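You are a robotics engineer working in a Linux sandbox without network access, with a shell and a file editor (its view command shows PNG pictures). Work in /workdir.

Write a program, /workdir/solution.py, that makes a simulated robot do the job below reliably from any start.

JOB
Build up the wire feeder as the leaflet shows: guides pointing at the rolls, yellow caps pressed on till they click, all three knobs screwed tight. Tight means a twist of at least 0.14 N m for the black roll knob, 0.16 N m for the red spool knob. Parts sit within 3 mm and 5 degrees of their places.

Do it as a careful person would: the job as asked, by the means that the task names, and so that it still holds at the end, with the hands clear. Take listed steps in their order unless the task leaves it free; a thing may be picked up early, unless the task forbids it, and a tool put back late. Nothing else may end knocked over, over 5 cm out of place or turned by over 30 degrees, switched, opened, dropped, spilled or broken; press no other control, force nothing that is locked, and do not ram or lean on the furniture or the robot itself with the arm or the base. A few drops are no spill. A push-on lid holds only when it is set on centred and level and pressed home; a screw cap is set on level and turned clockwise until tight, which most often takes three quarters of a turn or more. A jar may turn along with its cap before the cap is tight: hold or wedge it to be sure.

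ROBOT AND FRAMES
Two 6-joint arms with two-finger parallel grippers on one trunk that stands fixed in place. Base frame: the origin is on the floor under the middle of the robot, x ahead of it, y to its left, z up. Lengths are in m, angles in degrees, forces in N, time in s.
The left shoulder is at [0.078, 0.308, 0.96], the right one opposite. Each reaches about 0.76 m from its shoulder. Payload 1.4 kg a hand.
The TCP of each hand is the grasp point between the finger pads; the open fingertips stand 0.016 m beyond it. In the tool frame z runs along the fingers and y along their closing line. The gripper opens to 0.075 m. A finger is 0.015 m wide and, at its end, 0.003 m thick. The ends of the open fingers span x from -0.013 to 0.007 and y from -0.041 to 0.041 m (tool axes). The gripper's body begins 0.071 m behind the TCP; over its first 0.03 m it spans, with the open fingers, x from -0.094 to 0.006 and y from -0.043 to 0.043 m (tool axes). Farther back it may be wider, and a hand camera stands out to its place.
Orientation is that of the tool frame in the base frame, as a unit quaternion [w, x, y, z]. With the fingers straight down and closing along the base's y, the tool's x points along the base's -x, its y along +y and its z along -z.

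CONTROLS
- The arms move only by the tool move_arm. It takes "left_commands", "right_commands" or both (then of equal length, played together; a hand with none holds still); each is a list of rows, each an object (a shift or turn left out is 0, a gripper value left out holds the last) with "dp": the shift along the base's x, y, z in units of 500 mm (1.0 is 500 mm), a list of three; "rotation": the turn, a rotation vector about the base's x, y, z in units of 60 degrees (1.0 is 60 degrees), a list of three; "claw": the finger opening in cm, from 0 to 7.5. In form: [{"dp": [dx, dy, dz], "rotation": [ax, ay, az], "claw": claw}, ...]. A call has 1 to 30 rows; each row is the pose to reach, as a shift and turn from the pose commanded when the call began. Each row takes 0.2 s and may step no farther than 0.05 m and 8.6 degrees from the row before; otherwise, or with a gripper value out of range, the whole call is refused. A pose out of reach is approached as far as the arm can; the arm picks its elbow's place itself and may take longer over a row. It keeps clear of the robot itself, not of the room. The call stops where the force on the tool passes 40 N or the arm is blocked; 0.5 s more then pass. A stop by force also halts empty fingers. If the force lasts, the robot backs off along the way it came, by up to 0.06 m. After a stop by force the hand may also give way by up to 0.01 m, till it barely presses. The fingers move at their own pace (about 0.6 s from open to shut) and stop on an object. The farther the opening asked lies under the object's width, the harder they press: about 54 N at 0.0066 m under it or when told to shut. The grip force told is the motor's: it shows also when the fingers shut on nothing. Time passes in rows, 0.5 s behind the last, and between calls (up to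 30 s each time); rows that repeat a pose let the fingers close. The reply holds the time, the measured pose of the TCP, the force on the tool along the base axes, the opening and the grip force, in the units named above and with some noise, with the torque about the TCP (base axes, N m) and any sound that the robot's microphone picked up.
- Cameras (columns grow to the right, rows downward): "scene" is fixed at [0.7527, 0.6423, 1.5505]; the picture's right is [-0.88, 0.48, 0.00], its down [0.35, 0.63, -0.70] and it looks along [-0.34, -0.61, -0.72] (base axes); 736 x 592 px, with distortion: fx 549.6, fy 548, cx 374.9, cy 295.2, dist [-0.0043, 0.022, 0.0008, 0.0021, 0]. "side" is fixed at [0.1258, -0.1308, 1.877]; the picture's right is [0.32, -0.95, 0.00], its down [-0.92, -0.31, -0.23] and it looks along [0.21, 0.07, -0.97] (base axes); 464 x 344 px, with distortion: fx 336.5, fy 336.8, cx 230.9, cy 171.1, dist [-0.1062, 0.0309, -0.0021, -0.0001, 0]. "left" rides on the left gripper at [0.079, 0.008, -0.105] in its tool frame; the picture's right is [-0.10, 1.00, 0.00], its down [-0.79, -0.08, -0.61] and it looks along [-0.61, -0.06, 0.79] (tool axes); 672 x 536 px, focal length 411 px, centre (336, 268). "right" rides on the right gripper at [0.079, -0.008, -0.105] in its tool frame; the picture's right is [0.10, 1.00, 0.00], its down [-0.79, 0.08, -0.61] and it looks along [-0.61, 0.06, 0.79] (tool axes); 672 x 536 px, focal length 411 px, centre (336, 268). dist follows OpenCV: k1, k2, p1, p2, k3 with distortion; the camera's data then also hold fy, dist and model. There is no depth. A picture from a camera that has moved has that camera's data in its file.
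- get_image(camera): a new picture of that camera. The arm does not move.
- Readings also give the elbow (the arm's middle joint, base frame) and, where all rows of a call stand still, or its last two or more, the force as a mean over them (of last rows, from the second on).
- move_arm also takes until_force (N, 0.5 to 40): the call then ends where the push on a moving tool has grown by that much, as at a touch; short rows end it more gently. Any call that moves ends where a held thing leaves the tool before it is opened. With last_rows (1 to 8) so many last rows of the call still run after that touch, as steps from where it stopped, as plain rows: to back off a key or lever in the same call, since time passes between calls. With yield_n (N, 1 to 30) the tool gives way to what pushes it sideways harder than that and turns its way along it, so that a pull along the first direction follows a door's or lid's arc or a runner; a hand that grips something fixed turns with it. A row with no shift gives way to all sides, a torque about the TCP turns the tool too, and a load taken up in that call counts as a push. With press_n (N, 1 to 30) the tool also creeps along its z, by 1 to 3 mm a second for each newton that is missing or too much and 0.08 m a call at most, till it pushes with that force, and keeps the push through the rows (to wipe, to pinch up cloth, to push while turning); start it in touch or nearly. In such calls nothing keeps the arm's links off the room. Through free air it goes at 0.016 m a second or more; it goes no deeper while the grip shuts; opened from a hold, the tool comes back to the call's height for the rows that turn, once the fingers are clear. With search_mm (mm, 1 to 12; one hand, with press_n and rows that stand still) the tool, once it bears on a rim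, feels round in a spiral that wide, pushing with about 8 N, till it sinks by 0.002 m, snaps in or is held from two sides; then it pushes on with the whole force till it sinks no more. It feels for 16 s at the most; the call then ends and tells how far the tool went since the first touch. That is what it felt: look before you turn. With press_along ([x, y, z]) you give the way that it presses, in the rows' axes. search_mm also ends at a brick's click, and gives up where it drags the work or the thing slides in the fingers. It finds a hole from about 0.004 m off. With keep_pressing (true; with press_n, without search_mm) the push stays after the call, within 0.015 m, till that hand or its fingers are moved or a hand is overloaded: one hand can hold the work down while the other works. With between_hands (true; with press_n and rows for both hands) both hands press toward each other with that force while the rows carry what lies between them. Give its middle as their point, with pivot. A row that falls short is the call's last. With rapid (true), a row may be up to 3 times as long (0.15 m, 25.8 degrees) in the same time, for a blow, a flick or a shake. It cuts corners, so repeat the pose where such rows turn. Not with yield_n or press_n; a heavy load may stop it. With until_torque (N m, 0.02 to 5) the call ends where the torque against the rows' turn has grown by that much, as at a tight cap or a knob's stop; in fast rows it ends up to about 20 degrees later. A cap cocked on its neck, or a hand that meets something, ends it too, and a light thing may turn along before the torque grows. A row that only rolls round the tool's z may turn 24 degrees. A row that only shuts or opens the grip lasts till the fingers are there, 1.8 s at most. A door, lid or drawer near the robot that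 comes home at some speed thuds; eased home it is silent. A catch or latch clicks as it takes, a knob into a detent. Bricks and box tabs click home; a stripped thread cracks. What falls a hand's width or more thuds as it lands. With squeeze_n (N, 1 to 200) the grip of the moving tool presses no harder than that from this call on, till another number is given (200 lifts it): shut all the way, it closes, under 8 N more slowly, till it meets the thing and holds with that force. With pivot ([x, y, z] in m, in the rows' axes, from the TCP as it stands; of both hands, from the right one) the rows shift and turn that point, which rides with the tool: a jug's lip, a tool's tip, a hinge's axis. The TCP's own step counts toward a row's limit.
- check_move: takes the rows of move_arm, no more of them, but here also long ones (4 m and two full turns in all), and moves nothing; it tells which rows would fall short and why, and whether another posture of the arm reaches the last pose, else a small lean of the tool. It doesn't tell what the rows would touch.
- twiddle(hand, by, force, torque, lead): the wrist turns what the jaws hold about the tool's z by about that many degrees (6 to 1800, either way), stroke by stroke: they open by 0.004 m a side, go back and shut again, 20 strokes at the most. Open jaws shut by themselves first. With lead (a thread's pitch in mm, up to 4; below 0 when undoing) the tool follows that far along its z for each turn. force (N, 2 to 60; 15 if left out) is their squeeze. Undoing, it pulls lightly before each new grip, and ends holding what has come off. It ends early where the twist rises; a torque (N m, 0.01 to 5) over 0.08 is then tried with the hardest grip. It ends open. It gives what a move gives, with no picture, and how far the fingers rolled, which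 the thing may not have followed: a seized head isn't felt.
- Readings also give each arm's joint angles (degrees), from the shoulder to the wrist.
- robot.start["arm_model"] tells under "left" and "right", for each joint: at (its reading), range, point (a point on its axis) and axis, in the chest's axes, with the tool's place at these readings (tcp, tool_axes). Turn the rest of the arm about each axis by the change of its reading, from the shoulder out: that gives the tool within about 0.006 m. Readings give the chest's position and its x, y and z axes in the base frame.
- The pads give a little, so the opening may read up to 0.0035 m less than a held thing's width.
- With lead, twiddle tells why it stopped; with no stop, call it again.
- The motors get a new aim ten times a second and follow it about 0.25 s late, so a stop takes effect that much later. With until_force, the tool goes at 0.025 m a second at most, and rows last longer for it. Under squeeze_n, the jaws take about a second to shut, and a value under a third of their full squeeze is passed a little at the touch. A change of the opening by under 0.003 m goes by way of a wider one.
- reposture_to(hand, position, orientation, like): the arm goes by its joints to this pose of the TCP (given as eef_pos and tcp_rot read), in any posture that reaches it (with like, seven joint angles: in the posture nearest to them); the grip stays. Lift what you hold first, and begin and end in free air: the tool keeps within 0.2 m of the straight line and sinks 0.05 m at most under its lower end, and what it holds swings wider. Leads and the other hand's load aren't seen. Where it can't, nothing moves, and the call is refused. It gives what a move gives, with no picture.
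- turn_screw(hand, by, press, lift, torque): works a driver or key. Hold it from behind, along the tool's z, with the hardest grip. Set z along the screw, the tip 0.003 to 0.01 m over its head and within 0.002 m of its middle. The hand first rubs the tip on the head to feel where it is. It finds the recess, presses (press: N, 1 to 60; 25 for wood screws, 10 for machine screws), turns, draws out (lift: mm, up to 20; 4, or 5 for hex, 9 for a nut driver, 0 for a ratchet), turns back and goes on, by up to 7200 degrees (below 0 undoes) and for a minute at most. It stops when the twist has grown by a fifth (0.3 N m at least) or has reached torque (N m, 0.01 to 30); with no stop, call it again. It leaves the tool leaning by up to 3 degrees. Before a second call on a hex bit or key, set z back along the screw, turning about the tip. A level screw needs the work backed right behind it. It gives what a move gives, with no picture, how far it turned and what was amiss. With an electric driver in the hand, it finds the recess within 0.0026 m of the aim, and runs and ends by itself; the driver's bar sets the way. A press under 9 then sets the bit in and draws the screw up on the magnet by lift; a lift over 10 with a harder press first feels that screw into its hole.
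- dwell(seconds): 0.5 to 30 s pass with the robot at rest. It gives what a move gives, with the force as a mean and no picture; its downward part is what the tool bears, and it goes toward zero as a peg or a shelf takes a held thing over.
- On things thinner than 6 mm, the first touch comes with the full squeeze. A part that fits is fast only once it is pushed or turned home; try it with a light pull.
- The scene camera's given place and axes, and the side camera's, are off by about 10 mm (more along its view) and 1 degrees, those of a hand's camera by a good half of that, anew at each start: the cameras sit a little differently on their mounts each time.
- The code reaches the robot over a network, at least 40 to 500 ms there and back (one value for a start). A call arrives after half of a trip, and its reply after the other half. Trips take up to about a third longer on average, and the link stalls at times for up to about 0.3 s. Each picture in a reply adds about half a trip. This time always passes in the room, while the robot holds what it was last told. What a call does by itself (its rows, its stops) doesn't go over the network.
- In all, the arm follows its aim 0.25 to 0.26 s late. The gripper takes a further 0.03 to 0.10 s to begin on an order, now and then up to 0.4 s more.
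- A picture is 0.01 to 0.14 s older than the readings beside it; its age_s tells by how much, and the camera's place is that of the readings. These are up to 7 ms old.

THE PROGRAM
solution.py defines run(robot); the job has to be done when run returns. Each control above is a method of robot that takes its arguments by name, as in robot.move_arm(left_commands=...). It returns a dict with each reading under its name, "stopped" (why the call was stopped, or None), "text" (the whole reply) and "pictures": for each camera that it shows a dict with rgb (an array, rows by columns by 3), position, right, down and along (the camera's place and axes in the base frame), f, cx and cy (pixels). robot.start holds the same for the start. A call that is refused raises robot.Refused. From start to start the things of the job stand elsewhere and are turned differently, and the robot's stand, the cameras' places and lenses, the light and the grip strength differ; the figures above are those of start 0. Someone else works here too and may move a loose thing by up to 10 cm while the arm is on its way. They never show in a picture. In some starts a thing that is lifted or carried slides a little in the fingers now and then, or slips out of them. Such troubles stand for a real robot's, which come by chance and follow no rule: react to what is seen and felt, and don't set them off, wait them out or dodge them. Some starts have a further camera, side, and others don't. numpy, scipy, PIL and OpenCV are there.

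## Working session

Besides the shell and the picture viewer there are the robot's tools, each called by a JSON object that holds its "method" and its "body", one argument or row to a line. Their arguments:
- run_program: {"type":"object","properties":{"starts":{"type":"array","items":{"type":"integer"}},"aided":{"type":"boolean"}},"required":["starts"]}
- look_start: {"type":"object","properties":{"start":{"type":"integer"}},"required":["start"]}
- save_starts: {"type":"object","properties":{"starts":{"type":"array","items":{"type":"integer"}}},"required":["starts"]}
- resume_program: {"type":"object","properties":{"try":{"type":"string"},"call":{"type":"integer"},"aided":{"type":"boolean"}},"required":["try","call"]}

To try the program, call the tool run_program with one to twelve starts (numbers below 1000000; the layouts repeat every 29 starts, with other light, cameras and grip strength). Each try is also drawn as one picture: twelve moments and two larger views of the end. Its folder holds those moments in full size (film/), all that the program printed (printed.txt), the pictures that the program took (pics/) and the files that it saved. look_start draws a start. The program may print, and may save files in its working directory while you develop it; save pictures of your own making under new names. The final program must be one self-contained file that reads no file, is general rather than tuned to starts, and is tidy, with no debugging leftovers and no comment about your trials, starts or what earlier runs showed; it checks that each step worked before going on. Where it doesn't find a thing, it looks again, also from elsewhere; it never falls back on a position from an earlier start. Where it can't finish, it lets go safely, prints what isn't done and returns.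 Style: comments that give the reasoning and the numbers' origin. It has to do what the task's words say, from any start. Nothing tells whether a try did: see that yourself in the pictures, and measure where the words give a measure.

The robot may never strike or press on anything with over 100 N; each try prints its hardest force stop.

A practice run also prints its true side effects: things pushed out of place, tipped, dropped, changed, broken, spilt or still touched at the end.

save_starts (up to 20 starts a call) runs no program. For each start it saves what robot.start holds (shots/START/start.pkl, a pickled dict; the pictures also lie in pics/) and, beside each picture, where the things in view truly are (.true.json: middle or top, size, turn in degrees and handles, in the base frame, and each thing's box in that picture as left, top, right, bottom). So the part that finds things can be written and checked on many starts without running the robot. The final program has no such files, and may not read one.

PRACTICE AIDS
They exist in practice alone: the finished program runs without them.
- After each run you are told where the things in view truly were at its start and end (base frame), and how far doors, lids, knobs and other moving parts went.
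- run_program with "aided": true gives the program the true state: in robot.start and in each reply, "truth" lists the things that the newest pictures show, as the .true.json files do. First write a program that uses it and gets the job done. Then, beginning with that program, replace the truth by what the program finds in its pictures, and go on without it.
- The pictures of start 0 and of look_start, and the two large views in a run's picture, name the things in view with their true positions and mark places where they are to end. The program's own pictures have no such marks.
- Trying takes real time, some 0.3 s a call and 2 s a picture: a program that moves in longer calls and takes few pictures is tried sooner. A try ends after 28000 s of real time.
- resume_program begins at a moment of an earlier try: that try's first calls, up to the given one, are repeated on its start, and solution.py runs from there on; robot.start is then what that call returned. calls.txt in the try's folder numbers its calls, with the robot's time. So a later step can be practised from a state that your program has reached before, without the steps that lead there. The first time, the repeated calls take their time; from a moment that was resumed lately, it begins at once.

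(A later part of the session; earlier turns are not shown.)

```bash
cd /workdir; cat src/p5_arm.py
```

```text
# ------------------------------------------------------------------ calibration

class Calibration:
    """The plate's pose and each arm's errors, fitted to all views of the plate.

    The readings come from the motors. The true arm differs by a small fixed twist
    before each joint and at the tool (above all about the wrist's axes), and by
    backlash, which trails the way each motor is pulling.
    """

    UNMODELLED = spread(0.4, 0.4, 0.08, 0.08)

    def __init__(self):
        twists = np.tile(spread(1, 1, 0.15, 0.15), (7, 1))
        twists[0] = spread(15, 5, 0.5, 0.5)
        twists[range(6), np.add(AXES, 3)] = np.array([1, 1, 1, 3, 3, 3]) * DEG
        self.expected = np.r_[np.zeros(4), np.tile(np.r_[np.zeros(42), np.full(6, -0.1 * DEG)], 2)]
        self.spread = np.r_[np.ones(4), np.tile(np.r_[twists.ravel(), np.full(6, 0.06 * DEG)], 2)]
        self.x, self.views = self.expected.copy(), []
        self.of = {"left": slice(4, 52), "right": slice(52, 100)}
        self.unpack()

    def unpack(self):
        self.plate = pose(rz(self.x[3]), self.x[:3])
        self.twists = {side: [twist(x) for x in self.x[i][:42].reshape(7, 6)] for side, i in self.of.items()}
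        self.backlash = {side: self.x[i][42:] for side, i in self.of.items()}

    def frames(self, side, q):
        """The true frame before each joint, and last the tool's."""
        T, frames = shift(*BASE[side]), []
        for angle, axis, link, error in zip(q, AXES, LINKS, self.twists[side]):
            frames.append(T @ error)
            R = (rx, ry, rz)[axis](angle)
            T = frames[-1] @ pose(R, R @ link)
        return frames + [T @ pose(FINGERS_DOWN) @ self.twists[side][6]]

    def add(self, side, q, pull, plate_in_tool, information):
        A = adjoint(plate_in_tool)
        covariance = A @ np.linalg.inv(information + np.eye(6)) @ A.T + np.diag(self.UNMODELLED ** 2)
        self.views.append((side, q, pull, plate_in_tool, np.linalg.inv(covariance)))
        for sweep in range(4):
            H = np.diag(self.spread ** -2)
            g = H @ (np.r_[self.x[:4], self.expected[4:]] - self.x)
            for side in SIDES:
                # The task puts the fingertips within some millimetres of where they are read.
                frames = self.frames(side, np.zeros(6))
                J = np.zeros((3, len(self.x)))
                J[:, self.of[side]][:, :42] = np.hstack([adjoint(inv(frames[-1]) @ frame)[:3] for frame in frames])
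                H += J.T @ J / (3 * MM) ** 2
                g += J.T @ (inv(frames[-1]) @ fk(side, np.zeros(6)))[:3, 3] / (3 * MM) ** 2
            for side, q, pull, seen, weight in self.views:
                frames = self.frames(side, q + self.backlash[side] * pull)
                miss = untwist(inv(frames[-1]) @ self.plate @ inv(seen))
                by_twist = np.hstack([adjoint(inv(frames[-1]) @ frame) for frame in frames])
                J = np.zeros((6, len(self.x)))
                J[:, :4] = -adjoint(seen @ pose(rz(-self.x[3])))[:, [0, 1, 2, 5]]
                J[:, self.of[side]] = np.c_[by_twist, by_twist[:, 6 * np.arange(6) + AXES + 3] * pull]
                if sweep > 1:       # views that disagree with the rest count less
                    weight = weight / (1 + miss @ weight @ miss / 30)
                H += J.T @ weight @ J
                g += J.T @ weight @ miss
            self.x += np.linalg.solve(H, g)
            self.unpack()


# -------------------------------------------------------------------------- arm

OPEN = 75 * MM
SHOULDER = np.eye(6)[1]
STIFFNESS = np.array([80, 80, 80, 10, 10, 10])      # N m per radian of lead, from the force readings


class Setback(Exception):
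    """A step went wrong; the job takes stock and tries again."""


def camera_mount(side):
    """The pose of a hand's camera in the tool frame, as the task gives it but to more digits."""
    y = 1 if side == "left" else -1
    axes = np.array([(-0.0974 * y, 0.9952, 0), (-0.7871, -0.077 * y, -0.612), (-0.609, -0.0596 * y, 0.7909)]).T
    return pose(Rotation.from_matrix(axes).as_matrix(), (0.0792, 0.0077 * y, -0.10455 + 0.00085 * y))


def eased(steps, starting=(), slowing=(0.6, 0.3, 0.1)):
    """Shares of a way, slowing at the end: an abrupt stop would overshoot."""
    shares = np.cumsum([*starting, *[1] * int(steps + 1 - sum(starting) - sum(slowing)), *slowing])
    return shares / shares[-1]


def paced(path):
    """The way on from a path's first posture, at no more than 3 degrees a row for the heavy joints, which would lag."""
    return np.vstack([np.linspace(a, b, int(np.abs(b - a)[:3].max() / (3 * DEG)) + 2)[1:] for a, b in zip(path, path[1:])])


def friction(q, way):
    """How far each command must lead to keep its joint moving that way.

    Measured as the lag at the end of slow moves. The shoulder's grows with the
    arm's reach, and lifting takes more than lowering.
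    """
    reach = norm((chain("left", q)[1][4] - BASE["left"])[:2])
    return np.where(way > 0, [0.4, 0.55 + 2 * reach, 0.85, 0.85, 0.72, 0.9],
                    [-0.4, -0.3 - 3.8 * reach, -1.2, -0.85, -0.72, -0.9]) * DEG


class Arm:
    """One arm, steered joint by joint so that friction can be allowed for.

    q is what the motors read and command what they were last told.
    load is the kind of part in the hand and held its pose in the tool frame.
    """

    def __init__(self, robot, side, calibration):
        self.robot, self.side, self.calibration = robot, side, calibration
        self.sounds = []
        self.read(robot.start)
        self.command, self.claw = self.q, self.opening
        self.load = self.held = self.width = None
        self.mount, self.outwards = camera_mount(side), np.sign(BASE[side][1])
        self.correction = np.eye(4)     # what a close view of the plate adds to the calibration
        self.parked = np.array([55 * self.outwards, -15, 10, -5, 0, 0]) * DEG

    def read(self, reply):
        w, x, y, z = reply[self.side + "_tcp_rot"]
        T = pose(Rotation.from_quat([x, y, z, w]).as_matrix(), reply[self.side + "_eef_pos"])
        q = np.delete(reply[self.side + "_joint angles"], 2) - (0, 0, 90, 90, 90, 0)
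        q = q * DEG * ((-1, 1, 1, 1, 1, 1) if self.side == "left" else (1, 1, 1, 1, -1, -1))
        # The angles are rounded to 0.1 degree, the position to 0.1 mm: use both.
        model, weight = fk(self.side, q), 1 / np.r_[[1e-4] * 3, [1.5e-3] * 3, [5e-4] * 6]
        miss = np.r_[T[:3, 3] - model[:3, 3], rotvec(T[:3, :3] @ model[:3, :3].T), np.zeros(6)]
        rows = np.vstack([jacobian(self.side, q), np.eye(6)]) * weight[:, None]
        self.q = q + np.linalg.lstsq(rows, miss * weight, rcond=None)[0]
        self.opening, self.reply = reply[self.side + "_gripper_width"], reply
        self.torque = reply[self.side + "_torque"][2]       # about the vertical, against a clockwise turn
        self.sounds.append(str(reply.get("heard", "")))

    @property
    def pull(self):
        return np.tanh((self.command - self.q) / (0.3 * DEG))

    @property
    def joints(self):
        """The readings less the backlash."""
        return self.q + self.calibration.backlash[self.side] * self.pull

    def tool_at(self, q):
        return self.correction @ self.calibration.frames(self.side, q)[-1]

    @property
    def tool(self):
        """Where the tool truly is."""
        return self.tool_at(self.joints)

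    @property
    def part(self):
        return self.tool @ self.held

    def bearing(self, point):
        return np.arctan2(*(point - BASE[self.side])[1::-1])

    def nearest(self, T):
        """The joints that bring the tool truly nearest to T, and the reach to spare."""
        q, spare = ik(self.side, T)
        for _ in range(3 if spare > -0.03 else 0):
            q, spare = ik(self.side, T @ inv(self.tool_at(q)) @ fk(self.side, q))
        return q, spare

    def solve(self, T, slack=2 * MM, margin=0.0):
        """The joints at which the tool truly is at T; None if out of reach."""
        q, spare = self.nearest(T)
        return q if spare > slack and (q > LOWER + margin).all() and (q < UPPER - margin).all() else None

    def towards(self, T):
        """The joints for T, or for a pose as near to it as the arm gets without a straight elbow."""
        q, spare = self.nearest(T)
        if spare < 2 * MM:
            q, _ = self.nearest(shift(*rz(q[0]) @ (spare - 2 * MM, 0, 0)) @ T)
        return np.clip(q, LOWER, UPPER)

    def send(self, commands, claw=None, **options):
        """Plays joint commands as rows, split where a step would be too long. False if stopped."""
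        self.claw = self.claw if claw is None else float(np.clip(claw, 0, OPEN))
        steps, todo = [self.command], [limited(q + self.lifting(q)) for q in commands]
        while todo:
            step = untwist(inv(fk(self.side, steps[-1])) @ fk(self.side, todo[0]))
            if norm(step[:3]) > 0.049 or norm(step[3:]) > 8.4 * DEG:
                todo.insert(0, (steps[-1] + todo[0]) / 2)
            else:
                steps.append(todo.pop(0))
        for batch in np.array_split(steps[1:], (len(steps) + 28) // 30):
            start = fk(self.side, self.command)
            rows = [dict(dp=((T[:3, 3] - start[:3, 3]) / 0.5).tolist(), claw=self.claw * 100,
                         rotation=(rotvec(T[:3, :3] @ start[:3, :3].T) / (60 * DEG)).tolist())
                    for T in (fk(self.side, q) for q in batch)]
            try:
                self.read(self.robot.move_arm(**{self.side + "_commands": rows}, **options))
            except self.robot.Refused as refusal:
                raise Setback(f"a move was refused: {refusal}") from refusal
            self.command = batch[-1]
            if self.reply["stopped"] or "out of reach" in self.reply["text"]:
                self.restate(limited(self.q + self.lifting(self.q)))
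                return False
        return True

    def restate(self, command):
        """Sets the command outright.

        Rows only ever shift it, so whatever the robot makes of them near its limits would add up unseen.
        """
        T, self.command = fk(self.side, command), command
        x, y, z, w = Rotation.from_matrix(T[:3, :3]).as_quat()
        with contextlib.suppress(self.robot.Refused):
            self.read(self.robot.reposture_to(hand=self.side, position=T[:3, 3].tolist(), orientation=[w, x, y, z],
                                              like=self.reply[self.side + "_joint angles"]))

    def lifting(self, q):
        """The leads that bear the load's weight."""
        return self.pushing(q, -WEIGHTS.get(self.load, 0))

    def pushing(self, q, force):
        """The leads with which the tool pushes straight down with that force."""
        return -jacobian(self.side, q)[2] * force / STIFFNESS

    def follow(self, path, claw=None, dwell=0, force=0, **options):
        """Moves the joints along a path, each command leading by the joint's friction."""
        last, commands = self.joints, []
        lead = np.clip(self.command - last - self.lifting(last), 0.6 * friction(last, -1), 0.6 * friction(last, 1))
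        for q in path:
            lead = np.where(np.abs(q - last) > 0.02 * DEG, friction(q, q - last), lead)
            commands += [at + lead + self.pushing(q, force) for at in ([q] if commands else [last, q])]
            last = q
        return self.send(commands + commands[-1:] * dwell, claw, **options)

    def go(self, T, step=5 * MM, dwell=1, **options):
        """Moves the tool along a straight line, by `step` a row."""
        start = self.tool
        way = untwist(inv(start) @ T)
        shares = eased(max(norm(way[:3]), 0.1 * norm(way[3:])) / step)
        return self.follow([self.towards(start @ twist(way * s)) for s in shares], dwell=dwell, **options)

    def hurry(self, path, claw):
        """Goes through postures in rows of 7 degrees or 45 mm, or of 5 degrees or 30 mm with a part."""
        places = np.array([fk(self.side, q)[:3, 3] for q in path])
        rows = np.maximum(np.abs(np.diff(path, axis=0)).max(1) / (7 * DEG), norm(np.diff(places, axis=0)) / 0.045)
        rows = np.r_[0, np.cumsum(rows * (1.45 if self.load else 1) + 1e-6)]
        # It brakes for long: the stretched arm would swing 20 mm past its goal.
        at = eased(rows[-1], (0.3, 0.6), 0.72 ** np.arange(1, 10)) * rows[-1]
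        return self.follow(np.transpose([np.interp(at, rows, joint) for joint in np.transpose(path)]), claw)

    def open(self, claw):
        self.send([self.joints], claw)

    def shut(self, squeeze=200):
        """Shuts the fingers and waits till they press; now and then they start late."""
        for _ in range(3):
            self.send([self.joints], 0, squeeze_n=squeeze)
            if self.reply[self.side + "_gripper_force"] > 12:
                return

    def steps_to(self, frame, T):
        """The small joint steps that bring a frame on the tool to the place and heading of T.

        The base and elbow joints are left out: they stick and jump by millimetres.
        """
        now, J = self.tool @ frame, jacobian(self.side, self.joints)
        J[:3] += np.cross(J[3:].T, now[:3, 3] - self.tool[:3, 3]).T
        turn, steps = rotvec(T[:3, :3] @ now[:3, :3].T)[2], np.zeros(6)
        n = 4 if abs(turn) > 0.8 * DEG else 3
        rows, joints = [0, 1, 2, 5][:n], [1, 3, 4, 5][:n]
        steps[joints] = np.linalg.solve(J[np.ix_(rows, joints)], np.r_[T[:3, 3] - now[:3, 3], turn][:n])
        return np.clip(steps, -4 * DEG, 4 * DEG)

    @staticmethod
    def pulse(steps):
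        """The lead that, held for one row, moves each wrist joint by its step (from the measured response)."""
        size = np.abs(steps[3:])
        lead = np.minimum(np.array([0.9, 1.3, 1.3]) * DEG + size / (0.42, 0.5, 0.45), 6 * DEG)
        return np.r_[0, 0, 0, np.sign(steps[3:]) * lead * (size > 0.04 * DEG)]

    def nudge(self, T):
        """Trims the tool's place by a few millimetres."""
        q, steps = self.joints, self.steps_to(np.eye(4), T)
        lead = friction(q, steps) * SHOULDER * (abs(steps[1]) > 0.2 * DEG)
        self.send([q + lead, q + lead + self.pulse(steps)] + [q + steps + lead] * 3)

    def peck(self, T):
        """Lifts the held part a little, trims it over T and lets it down with 2 to 4 N.

        Only the shoulder lifts and lowers, so the trimmed wrist stays as it is.
        Over a hole the part goes on for about 6 mm below T.
        """
        q, steps = self.joints, self.steps_to(self.held, T)
        up, down = (friction(q, -1) - 1.3 * DEG) * SHOULDER, friction(q, 1) * SHOULDER
        lifted = q + steps * SHOULDER + up
        self.send([lifted, lifted, lifted + self.pulse(steps), q + steps + up]
                  + [q + steps + down + more * DEG * SHOULDER for more in (-0.8, 0.2, 0.6, 0.9, 0.9)])

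    def press(self, force, shake=0.0, turn=0.0):
        """Pushes down with about that force while the wrist circles and rolls with these leads."""
        q = self.joints
        push = self.pushing(q, force)
        aim = q + push + friction(q, push) * (0, 1, 1, 0, 0, 0)
        phases = np.arange(12 if shake or turn else 0) * np.pi / 3
        wiggle = [np.array([0, 0, 0, shake * np.sin(a), shake * np.cos(a), turn * np.sin(a / 2)]) for a in phases]
        return self.send([aim] + [aim + lead for lead in wiggle] + [aim])

    def look(self):
        """A picture from this hand's camera, with the camera's true pose."""
        pic = Picture(self.robot.get_image(camera=self.side)["pictures"][self.side])
        pic.T = self.tool @ self.mount
        pic.in_front = [(finger_shape(self.opening), inv(self.mount))]
        return pic

    def find_mount(self, pic):
        """Learns how the camera sits on the hand, from the outline of the open fingers."""
        fingers = finger_shape(self.opening)
        fits = [Fit(pic, fingers, shift(x * MM, y * MM, z * MM) @ inv(self.mount), spread(6, 6, 0.15, 0.15), (10, 6, 4, 2))
                for x, y, z in [(0, 0, 0), *itertools.product((-5, 0, 5), (-5, 5), (-8, 8))]]
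        best = max(fits, key=lambda fit: fit.score)
        fit = Fit(pic, fingers, best.view, spread(4, 4, 0.5, 0.5), (2, 1.5, 1, 0.7))
        trace("fingers", self.side, fit.score)
        if fit.score > 0.6:
            self.mount = inv(fit.view)

    def sight_plate(self, pic):
        """Adds a view of the plate to the calibration; False if it is not seen."""
        guess = inv(pic.T) @ self.calibration.plate
        fit = Fit(pic, PLATE, guess, spread(5, 5, 1, 1), (6, 3, 1.5, 0.8))
        if fit.score < 0.7:
            fit = find_plate(pic, self.calibration.plate[2, 3])
        if fit is None or fit.score < 0.6:
            return False
        fit = Fit(pic, PLATE, fit.view, spread(5, 5, 2, 2), (2, 1.2, 0.8, 0.7))
        self.calibration.add(self.side, self.q, self.pull, self.mount @ fit.view, fit.information)
        pic.T = self.calibration.plate @ inv(fit.view)
        return True

    def viewpoints(self, target, distances):
        """Postures, with their tool poses, from which the camera sees the target at these distances."""
        for turn, pitch, lean, distance in itertools.product((0, -35, 35, -70, 70), (-25, -5, 15, 30), (0, -20, 20), distances):
            R = rz(self.bearing(target) + turn * DEG) @ ry(-pitch * DEG) @ rx(lean * DEG) @ FINGERS_DOWN
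            # The fingers fill the lower half of the picture, so aim with the upper one.
            T = pose(R, target - R @ apply(self.mount, distance * unit(np.array([0, -0.2, 1]))))
            q = self.solve(T, 10 * MM, 10 * DEG)
            if q is not None:
                yield q, T
```

```bash
cd /workdir; cat src/p6_plan.py; cat dev/harness.py dev/build.py
```

```text
# --------------------------------------------------------------------- planning

FINGERTIP = np.array([5, 0, 16.4]) * MM       # the corner that is lowest when the hand leans back


@lru_cache(None)
def hand_points(side, opening_mm):
    """Points on the hand in the tool frame: the fingers as seen, the body and the camera with 3 to 4 mm to spare."""
    def grid(*ranges):
        return np.array(list(itertools.product(*(np.linspace(*numbers) for numbers in ranges))))

    z = np.r_[16.4:-30:-3, -30:-71:-8]
    back, thick = (np.interp(-z, (-16.4, 11.4, 43, 71), sizes) for sizes in ((-9, -30, -58, -82), (3, 7.6, 20.6, 30)))
    outline = ((0, 0), (0, 0.5), (0, 1), (0.25, 0.8), (0.5, 0.6), (0.75, 0.4), (1, 0.2), (0.5, 0))
    fingers = [np.c_[6.5 + a * (back - 6.5), sign * (opening_mm / 2 + b * thick), z] for a, b in outline for sign in (-1, 1)]
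    body, motor = grid((-98, 10, 6), (-47, 47, 6), (-105, -67, 2)), grid((-128, 0, 5), (-50, 50, 5), (-205, -140, 2))
    camera = apply(camera_mount(side), grid((-13, 13, 4), (-13, 13, 4), (-33, 3, 4)) * MM)
    return np.vstack([np.vstack(fingers + [body, motor]) * MM, camera])


def moving_points(arm, opening):
    """Points on the hand and on what it holds."""
    points = hand_points(arm.side, round(opening / MM))
    points = np.vstack([points[points[:, 2] > 15 * MM], points[::3]])
    if arm.load:
        corners = arm.load.shape.corners
        points = np.vstack([points, apply(arm.held, np.vstack([corners, corners * (0.5, 0.5, 1), (0, 0, 0)]))])
    return points


class Hold:
    """A grip on a part: the hand leant back by `pitch`, its lowest corner at `floor`, the part's axis 7 mm up the pads."""

    def __init__(self, heading, pitch, width, floor, x=0, y=0):
        z = floor + 7.4 * np.cos(pitch * DEG) + 6.4 * abs(np.sin(pitch * DEG))
        self.T = pose(leaning(heading * DEG, pitch), np.array([x, y, z]) * MM) @ shift(z=-9 * MM)
        self.heading, self.pitch, self.width = heading * DEG, pitch, width * MM


@lru_cache(None)
def holds(kind):
    # The finer steps are where the camera nears the table and each degree adds 3 mm of reach.
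    return [Hold(heading, pitch, *sizes) for pitch in (*range(-180, 180, 5), 48, 52, 54, 57)
            for headings, *sizes in kind.holds for heading in headings]


def upright(T):
    return tilt_of(T) < 15 * DEG


def likelihood(part):
    """Ranks rival sightings of one thing: a part is likelier to stand upright."""
    return part.score + 0.1 * upright(part.T)


# A part goes HOME to its seat, ASIDE onto the table for another hold or hand, or is drawn NEARER.
# goal is its pose after the move. When it is drawn, hold is the pose of the tool that hooks it.
HOME, ASIDE, NEARER = range(3)
Move = namedtuple("Move", "cost way arm part hold goal")


class Bench:
    """What is known to stand where, and the ways in which the arms can handle it."""

    def __init__(self, calibration):
        self.calibration, self.leaflet = calibration, None
        self.loose, self.fitted = [], []
        self.random = np.random.default_rng(0)
        self.table_top = []     # places where a part was seen clearly and twice, so the table is sure to reach there

    @property
    def plate(self):
        return self.calibration.plate

    @property
    def table(self):
        return self.plate[2, 3] - PLATE_HEIGHT

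    def seated(self, seat, height=None):
        return self.plate @ pose(rz(seat.turn * DEG), np.r_[seat.xy, seat.foot if height is None else height] * MM)

    @property
    def missing(self):
        return [seat for seat in SEATS if seat not in self.fitted]

    def over_plate(self, place):
        return (np.abs(apply(inv(self.plate), place)[:2]) < (0.17, 0.08)).all()

    def short_of(self, kind):
        return sum(part.kind is kind for part in self.loose) < sum(seat.kind is kind for seat in self.missing)

    def fixed(self, but=None):
        """(shape, pose) of the plate and of all else that is no loose part."""
        things = [(PLATE, self.plate), (TRUNK, np.eye(4))]
        things += [(seat.kind.shape, self.seated(seat)) for seat in self.fitted if seat is not but]
        return things + ([] if self.leaflet is None else [(LEAFLET, self.plate @ self.leaflet)])

    def things(self, but=None):
        return self.fixed() + [(part.kind.shape, part.T) for part in self.loose if part is not but]

    def forget(self, part):
        self.loose = [other for other in self.loose if other is not part]

    def in_the_way(self, eye, target):
        """How many things stand in or near the line of sight."""
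        end = target + 0.025 * unit(eye - target)
        return sum(shape.hides(apply(inv(T), eye), apply(inv(T), [end]), 6 * MM)[0] for shape, T in self.things())

    def room(self, points, but=None, table=True):
        """How far these points stay from everything, up to 30 mm."""
        least = min(0.03, points[:, 2].min() - self.table) if table else 0.03
        for shape, T in self.things(but):
            near = points[norm(points - T[:3, 3]) < norm(shape.corners).max() + 0.03]
            if len(near):
                least = min(least, shape.distance(apply(inv(T), near)).min())
        return least

    def hand_room(self, arm, T, opening, but=None):
        """Room round the hand. The fingertips work close above flat faces, so they count as 5 mm higher."""
        points = hand_points(arm.side, round(opening / MM))
        return self.room(apply(T, points) + np.outer(points[:, 2] > 0, (0, 0, 5 * MM)), but)

    def part_room(self, part, T):
        return self.room(apply(T, part.kind.shape.points[::4]), part, table=False)

    def effort(self, arm, T, width, but=None):
        """How awkward a pose is for an arm: stretched, twisted or cramped. Infinite if it can't be had."""
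        q, spare = arm.nearest(T)
        if spare < 3 * MM or (q < LOWER + 2 * DEG).any() or (q > UPPER - 2 * DEG).any():
            return np.inf
        room = min(self.hand_room(arm, T, min(OPEN, width + gap), but) for gap in (0, 10 * MM))
        if room < 1.5 * MM:
            return np.inf
        return 3 * np.exp(-spare / 0.015) + 3 * np.exp(-room / (3 * MM)) + 0.25 * q[5] ** 2 + q[4] ** 2

    def ways_to_take(self, arm, part):
        """(effort, hold) for every way in which the arm can take the part: from above, closing level."""
        # No part can be fitted with the hand leant forwards: that is only for fetching it from close by.
        ways = [(self.effort(arm, part.T @ hold.T, hold.width, part) + upright(part.T) * max(0, -hold.pitch / 10), hold)
                for hold in holds(part.kind) if part.T[2] @ hold.T[:, 2] < -0.4 and abs(part.T[2] @ hold.T[:, 1]) < 0.2]
        return [way for way in ways if way[0] < np.inf]

    def ways_home(self, arms, seat):
        """For every arm and hold that can fit the part, the move with the easiest heading."""
        # The hand must get there from above, and with a knob it must be able to turn on clockwise.
        also = [shift(z=(seat.top - seat.foot + 8) * MM)]
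        also += [shift(z=(seat.mouth - seat.foot) * MM) @ spin(-30 * DEG)] * (seat.kind in KNOBS)
        known, moves = {}, {}
        for arm, hold in itertools.product(arms, (hold for hold in holds(seat.kind) if 0 <= hold.pitch <= 50)):
            for turn in range(0, 360, seat.any_turn):
                goal = self.seated(seat) @ spin(turn * DEG)
                key = arm, *np.round((goal @ hold.T).ravel(), 4)
                if key not in known:
                    known[key] = self.effort(arm, goal @ hold.T, hold.width)
                    if known[key] < np.inf:
                        known[key] = max(known[key], *(self.effort(arm, goal @ T @ hold.T, hold.width) for T in also))
                # The more the hand leans, the worse its camera judges the part's place.
                cost = known[key] + (hold.pitch / 26) ** 2
                if cost < (moves[arm, hold].cost if (arm, hold) in moves else np.inf):
                    moves[arm, hold] = Move(cost, HOME, arm, None, hold, goal)
        return moves

    def plan(self, arms, kind, ways_home, whim):
        """The best next move for a part of this kind. `whim` blurs the costs, so that what failed is varied."""
        parts = [part for part in self.loose if part.kind is kind]
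        takes = [Move(effort + whim * self.random.random(), ASIDE, arm, part, hold, None)
                 for part in parts for arm in arms for effort, hold in self.ways_to_take(arm, part)]
        moves = [home._replace(cost=take.cost + home.cost, part=take.part)
                 for take in takes if (home := ways_home.get((take.arm, take.hold)))]
        # Handling a part twice is reckoned as costly as fitting it with the hand leant by 40 degrees.
        worth = min((move.cost for move in moves), default=np.inf) - min(home.cost for home in ways_home.values())
        takes = [take._replace(cost=take.cost + 2.4) for take in takes if take.cost + 2.6 < worth]
        moves += self.ways_aside(sorted(takes, key=lambda take: take.cost)[:40], ways_home)
        if not moves:
            moves = [move for part in parts for arm in arms for move in self.ways_nearer(arm, part, whim)]
        return min(moves, key=lambda move: move.cost, default=None)

    def ways_aside(self, takes, ways_home):
        """A sample of the ways to set a part down: as upright as can be, and handy for an arm that can fit it."""
        outline = cv2.convexHull(np.float32(np.vstack([apply(self.plate, PLATE.corners), *self.table_top])[:, :2]))
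        moves = []
        for n in range(4000 if takes else 0):
            take = takes[n % len(takes)]
            arm, part, hold = take.arm, take.part, take.hold
            spot = np.r_[self.random.uniform(outline.min((0, 1)), outline.max((0, 1))), self.table]
            if cv2.pointPolygonTest(outline, spot[:2].tolist(), False) < 0:
                continue
            # The backs of the fingers limit the lean one way, the camera the other.
            R = leaning(arm.bearing(spot) + self.random.normal(0, 55 * DEG), np.clip(hold.pitch, -35, 65))
            R = R @ ry(-self.random.choice((0, 5, 10, 15, 20)) * DEG) if hold.pitch > 50 and not upright(part.T) else R
            goal = set_on(part.kind, R @ hold.T[:3, :3].T, spot)
            room = self.part_room(part, goal)
            cost = self.effort(arm, goal @ hold.T, hold.width, part) if room > 0.012 else np.inf
            if cost < np.inf:
                cost += norm(spot - part.middle) + tilt_of(goal) / (20 * DEG) + (0.03 - room) / 0.03
                moves.append(take._replace(cost=take.cost + cost + self.cost_from(part, goal, ways_home), goal=goal))
        return moves

    def cost_from(self, part, place, ways_home):
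        """The cost of fitting a part from a place; where no hold allows that, a guess that guides it nearer."""
        def guess(home):
            skew = wrap(yaw_of(place) + home.hold.heading - home.arm.bearing(place[:3, 3]))
            reach = 0.485 + 0.004 * home.hold.pitch * np.cos(skew)      # at table height, from the kinematics
            return home.cost + 0.5 * skew ** 2 + max(0, norm((place[:3, 3] - BASE[home.arm.side])[:2]) - reach) / 0.02

        likely = sorted(ways_home.values(), key=guess)[:3]
        return min(guess(likely[0]) + 5, *(home.cost + self.effort(home.arm, place @ home.hold.T, home.hold.width, part)
                                           for home in likely))

    def ways_nearer(self, arm, part, whim):
        """Ways to rake in a part that no hold reaches.

        Rolled so that its camera clears the table, the hand can lean much farther. Its shut
        fingertips hook behind the part's top or, failing that, into the hollow in its middle.
        """
        corners = apply(part.T, part.kind.shape.corners) - part.middle
        top = corners[corners[:, 2] > corners[:, 2].max() - 4 * MM]
        for turn in (0, -20, 20):
            heading = arm.bearing(part.middle) + turn * DEG
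            out = rz(heading)[:, 0]
            free = list(itertools.takewhile(lambda way: self.part_room(part, shift(*-way * out) @ part.T) > 6 * MM,
                                            np.arange(20, 81, 10) * MM))
            hooks = [(0, (top @ out).max() + 7 * MM)] + [(2, hollow * MM) for hollow in HOLLOWS.get(part.kind, ())]
            for (cost, beyond), pitch, roll in itertools.product(hooks, range(25, 74, 3), (0, -45, 45, -65, 65, -90, 90)):
                R = leaning(heading, pitch) @ rz(roll * DEG)
                T = pose(R, part.middle + beyond * out + (0, 0, top[:, 2].max() - 4 * MM) - R @ FINGERTIP)
                cost += self.effort(arm, T, 0, part) + pitch / 10 + whim * self.random.random()
                for way in free[::-1] if cost < np.inf else ():
                    if all(self.effort(arm, shift(*-s * out) @ T, 0, part) < np.inf for s in free if s <= way):
                        yield Move(cost - way / 0.02, NEARER, arm, part, T, shift(*-way * out) @ part.T)
                        break

    def headroom(self, points, T):
        """How far a hand at T must rise to be 15 mm clear of everything, as a fast move needs."""
        rises = np.arange(0, 61, 5) * MM
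        return rises[np.argmax([min(self.room(apply(T, points) + (0, 0, rise)), 15 * MM) for rise in rises])]

    def route(self, arm, goal, points):
        """Joint postures that lead to the goal: as directly as is safe, else up, in, across and down."""
        ends = [arm.tool, arm.tool_at(goal)]
        end_room = [self.room(apply(T, points)) for T in ends]
        best = -np.inf, None
        for level, back in ((0, 0), (0.03, 0), (0.07, 0), (0.11, 0), (0.14, 0), (0.14, 0.05), (0.16, 0.12), (0.2, 0.2)):
            legs = []
            for q, T in zip((arm.joints, goal), ends):
                rise = max(0, self.table + level - apply(T, points)[:, 2].min())
                reach = norm((T[:3, 3] - BASE[arm.side])[:2])
                inwards = rz(q[0]) @ (-np.clip(reach - 0.35, 0, back), 0, 0)
                up = rz(q[0]) @ (0.7 * (reach < 0.2 and T[2, 3] < 0.9), 0, 1)       # slanting, from beside the beam
                steps = [z * up for z in np.linspace(0, rise, int(np.ceil(rise / 0.03)) + 1)[1:]]
                steps += [inwards + (0, 0, rise)] if inwards.any() else []
                legs.append([q] + [arm.towards(shift(*step) @ T) for step in steps])
            path, margin = legs[0] + legs[1][::-1], np.inf
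            for a, b in zip(path, path[1:]):
                for q in np.linspace(a, b, int(np.abs(b - a).max() / (2 * DEG)) + 2)[1:]:
                    # Keep 20 mm off everything, and less only as the way nears its ends.
                    T = arm.tool_at(q)
                    wanted = min(0.02, *(room - 2 * MM + 0.5 * norm((T - end)[:2, 3]) for room, end in zip(end_room, ends)))
                    margin = min(margin, self.room(apply(T, points)) - wanted)
            if margin > 0:
                return path
            best = max(best, (margin, path), key=lambda way: way[0])
        trace("tight route", best[0] / MM)
        return best[1]
import pickle as _pickle, time as _time, traceback as _tb, sys as _sys
LOG=[];G={};U=np.array([1e3]*3+[1/DEG]*3)
np.set_printoptions(precision=1,suppress=True,linewidth=220)
def note(tag,**kw): LOG.append(dict(kind='note',tag=tag,**kw))
class Logged:
    def __init__(s,r):
        s._r=r;s.start=r.start;s.Refused=r.Refused;s.n=s.pics=s.t=0;s.truth=r.start.get('truth');s._log('start',{},r.start)
    def _log(s,name,kw,o):
        d={k:v for k,v in o.items() if k!='pictures'};d['pictures']={c:{k:v for k,v in p.items() if k!='rgb'} for c,p in (o.get('pictures') or {}).items()}
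        if not d['pictures']: d.pop('truth',None)
        LOG.append(dict(kind=name,kw=kw,o=d,n=s.n));s.t=o.get('t',s.t);s.pics+=name=='get_image'
        if o.get('stopped') or o.get('heard') or 'out of reach' in o.get('text',''): trace('!!',name,(o.get('stopped') or '')[:110],o.get('heard'),'OOR'*('out of reach' in o['text']))
    def __getattr__(s,name):
        def f(**kw):
            s.n+=1
            try: o=getattr(s._r,name)(**kw)
            except s.Refused as e: LOG.append(dict(kind=name,kw=kw,refused=str(e),n=s.n));trace('!! refused',name,str(e)[:150]);raise
            s._log(name,kw,o);s.truth=o.get('truth') or s.truth;return o
        return f
def _true(kind,p):
    ts=[t for t in G['r'].truth or [] if t['name']==kind.name]
    return min(ts,key=lambda t:norm(np.array(t['centre'])-p)) if ts else None
def TRUEZ(kind,T): return _true(kind,T[:3,3])['foot_top_z'][0]
def _f(x):
    if isinstance(x,(float,np.floating)):return f'{x:.2f}'
    if isinstance(x,np.ndarray):return '['+' '.join(f'{v:.1f}' for v in x.ravel())+']'
    return str(x)
def trace(tag,*a):
    a=list(a);r=G.get('r')
    if tag=='seen': p=a[0];note('seen',part=p.kind.name,P=p.T,score=p.score);return
    if tag=='stock': a=[len(a[0].loose)]+[(k.name,n) for k in KINDS if (n:=sum(p.kind is k for p in a[0].loose)-sum(s.kind is k for s in SEATS))]
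    if tag=='turned': t=_true(a[0].kind,G['job'].bench.seated(a[0])[:3,3]);a[0]=t and f"z{(t['foot_top_z'][0]-.782)*1e3:.0f} y{t['yaw']:.0f} t{t['tilt']}"
    if tag=='done': t=_true(a[0].kind,G['job'].bench.seated(a[0])[:3,3]);a=[a[0].kind.name,t and (t['centre'],t['yaw'],t['tilt'])]
    if a and isinstance(a[0],Arm):
        arm,T=a[:2];P=arm.part;Rb=rz(-arm.bearing(T[:3,3]));tl=Rb@P[:3,2];e=np.r_[Rb@(P[:3,3]-T[:3,3]),tl[:2],wrap(yaw_of(P)-yaw_of(T))]*U;t=_true(arm.load,P[:3,3]);o=arm.reply
        note('where',what=tag,part=arm.load.name,e=e,t=t,P=P,H=arm.held,rest=a[2:],T=T)
        a=[e,'F',np.array(o[arm.side+'_wrist_force']),'tz',o[arm.side+'_torque'][2],'lead',(arm.command-arm.q)/DEG,t and f"true z{(t['foot_top_z'][0]-.782)*1e3:.0f} y{t['yaw']:.0f} t{t['tilt']}"]+a[2:]
    print(f'{r.t:.0f}s c{r.n} p{r.pics-1}' if r else '',tag,*map(_f,a),file=G['out'],flush=True)
_send=Arm.send
def _s(self,commands,claw=None,**o):
    r=_send(self,commands,claw,**o);note('sent',side=self.side,q=self.q,cmd=self.command,tool=self.tool);return r
Arm.send=_s
_look=Arm.look
def _l(self,*a,**k):
    p=_look(self,*a,**k);b=G['job'].bench
    note('look',side=self.side,q=self.q,cmd=self.command,T=p.T,mount=self.mount,opening=self.opening,plate=self.calibration.plate,load=self.load and self.load.name,held=self.held,leaflet=b.leaflet,fitted=len(b.fitted));return p
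Arm.look=_l
_init=Job.__init__
def _i(self,robot): G['job']=self;_init(self,robot)
Job.__init__=_i
_run=run
class _Tee:
    def write(s,x): _sys.__dict__['_so'].write(x);G['out'].write(x)
    def flush(s):pass
def run(robot):
    G['out']=open('out.txt','w');_sys._so=_sys.stdout;_sys.stdout=_Tee();t=_time.time();r=G['r']=Logged(robot)
    try:_run(r)
    except Exception:print(_tb.format_exc()[-700:])
    finally:
        _pickle.dump(LOG,open('log.pkl','wb'));print('fitted',len(G['job'].bench.fitted),'real',round(_time.time()-t),'cpu',round(_time.process_time()));_sys.stdout=_sys._so;G['out'].close()
import glob,sys,re
src=''.join(open(f).read() for f in sorted(glob.glob('/workdir/src/p*.py')))
clean=re.sub(r'^ *trace\(.*\n','',src,flags=re.M)
open('/workdir/dev/sol.py','w').write(clean)
if sys.argv[1:]==['final']: open('/workdir/solution.py','w').write(clean)
elif len(sys.argv)>1: open('/workdir/solution.py','w').write(src+''.join('\n'+open(f).read() for f in sys.argv[1:]))
```

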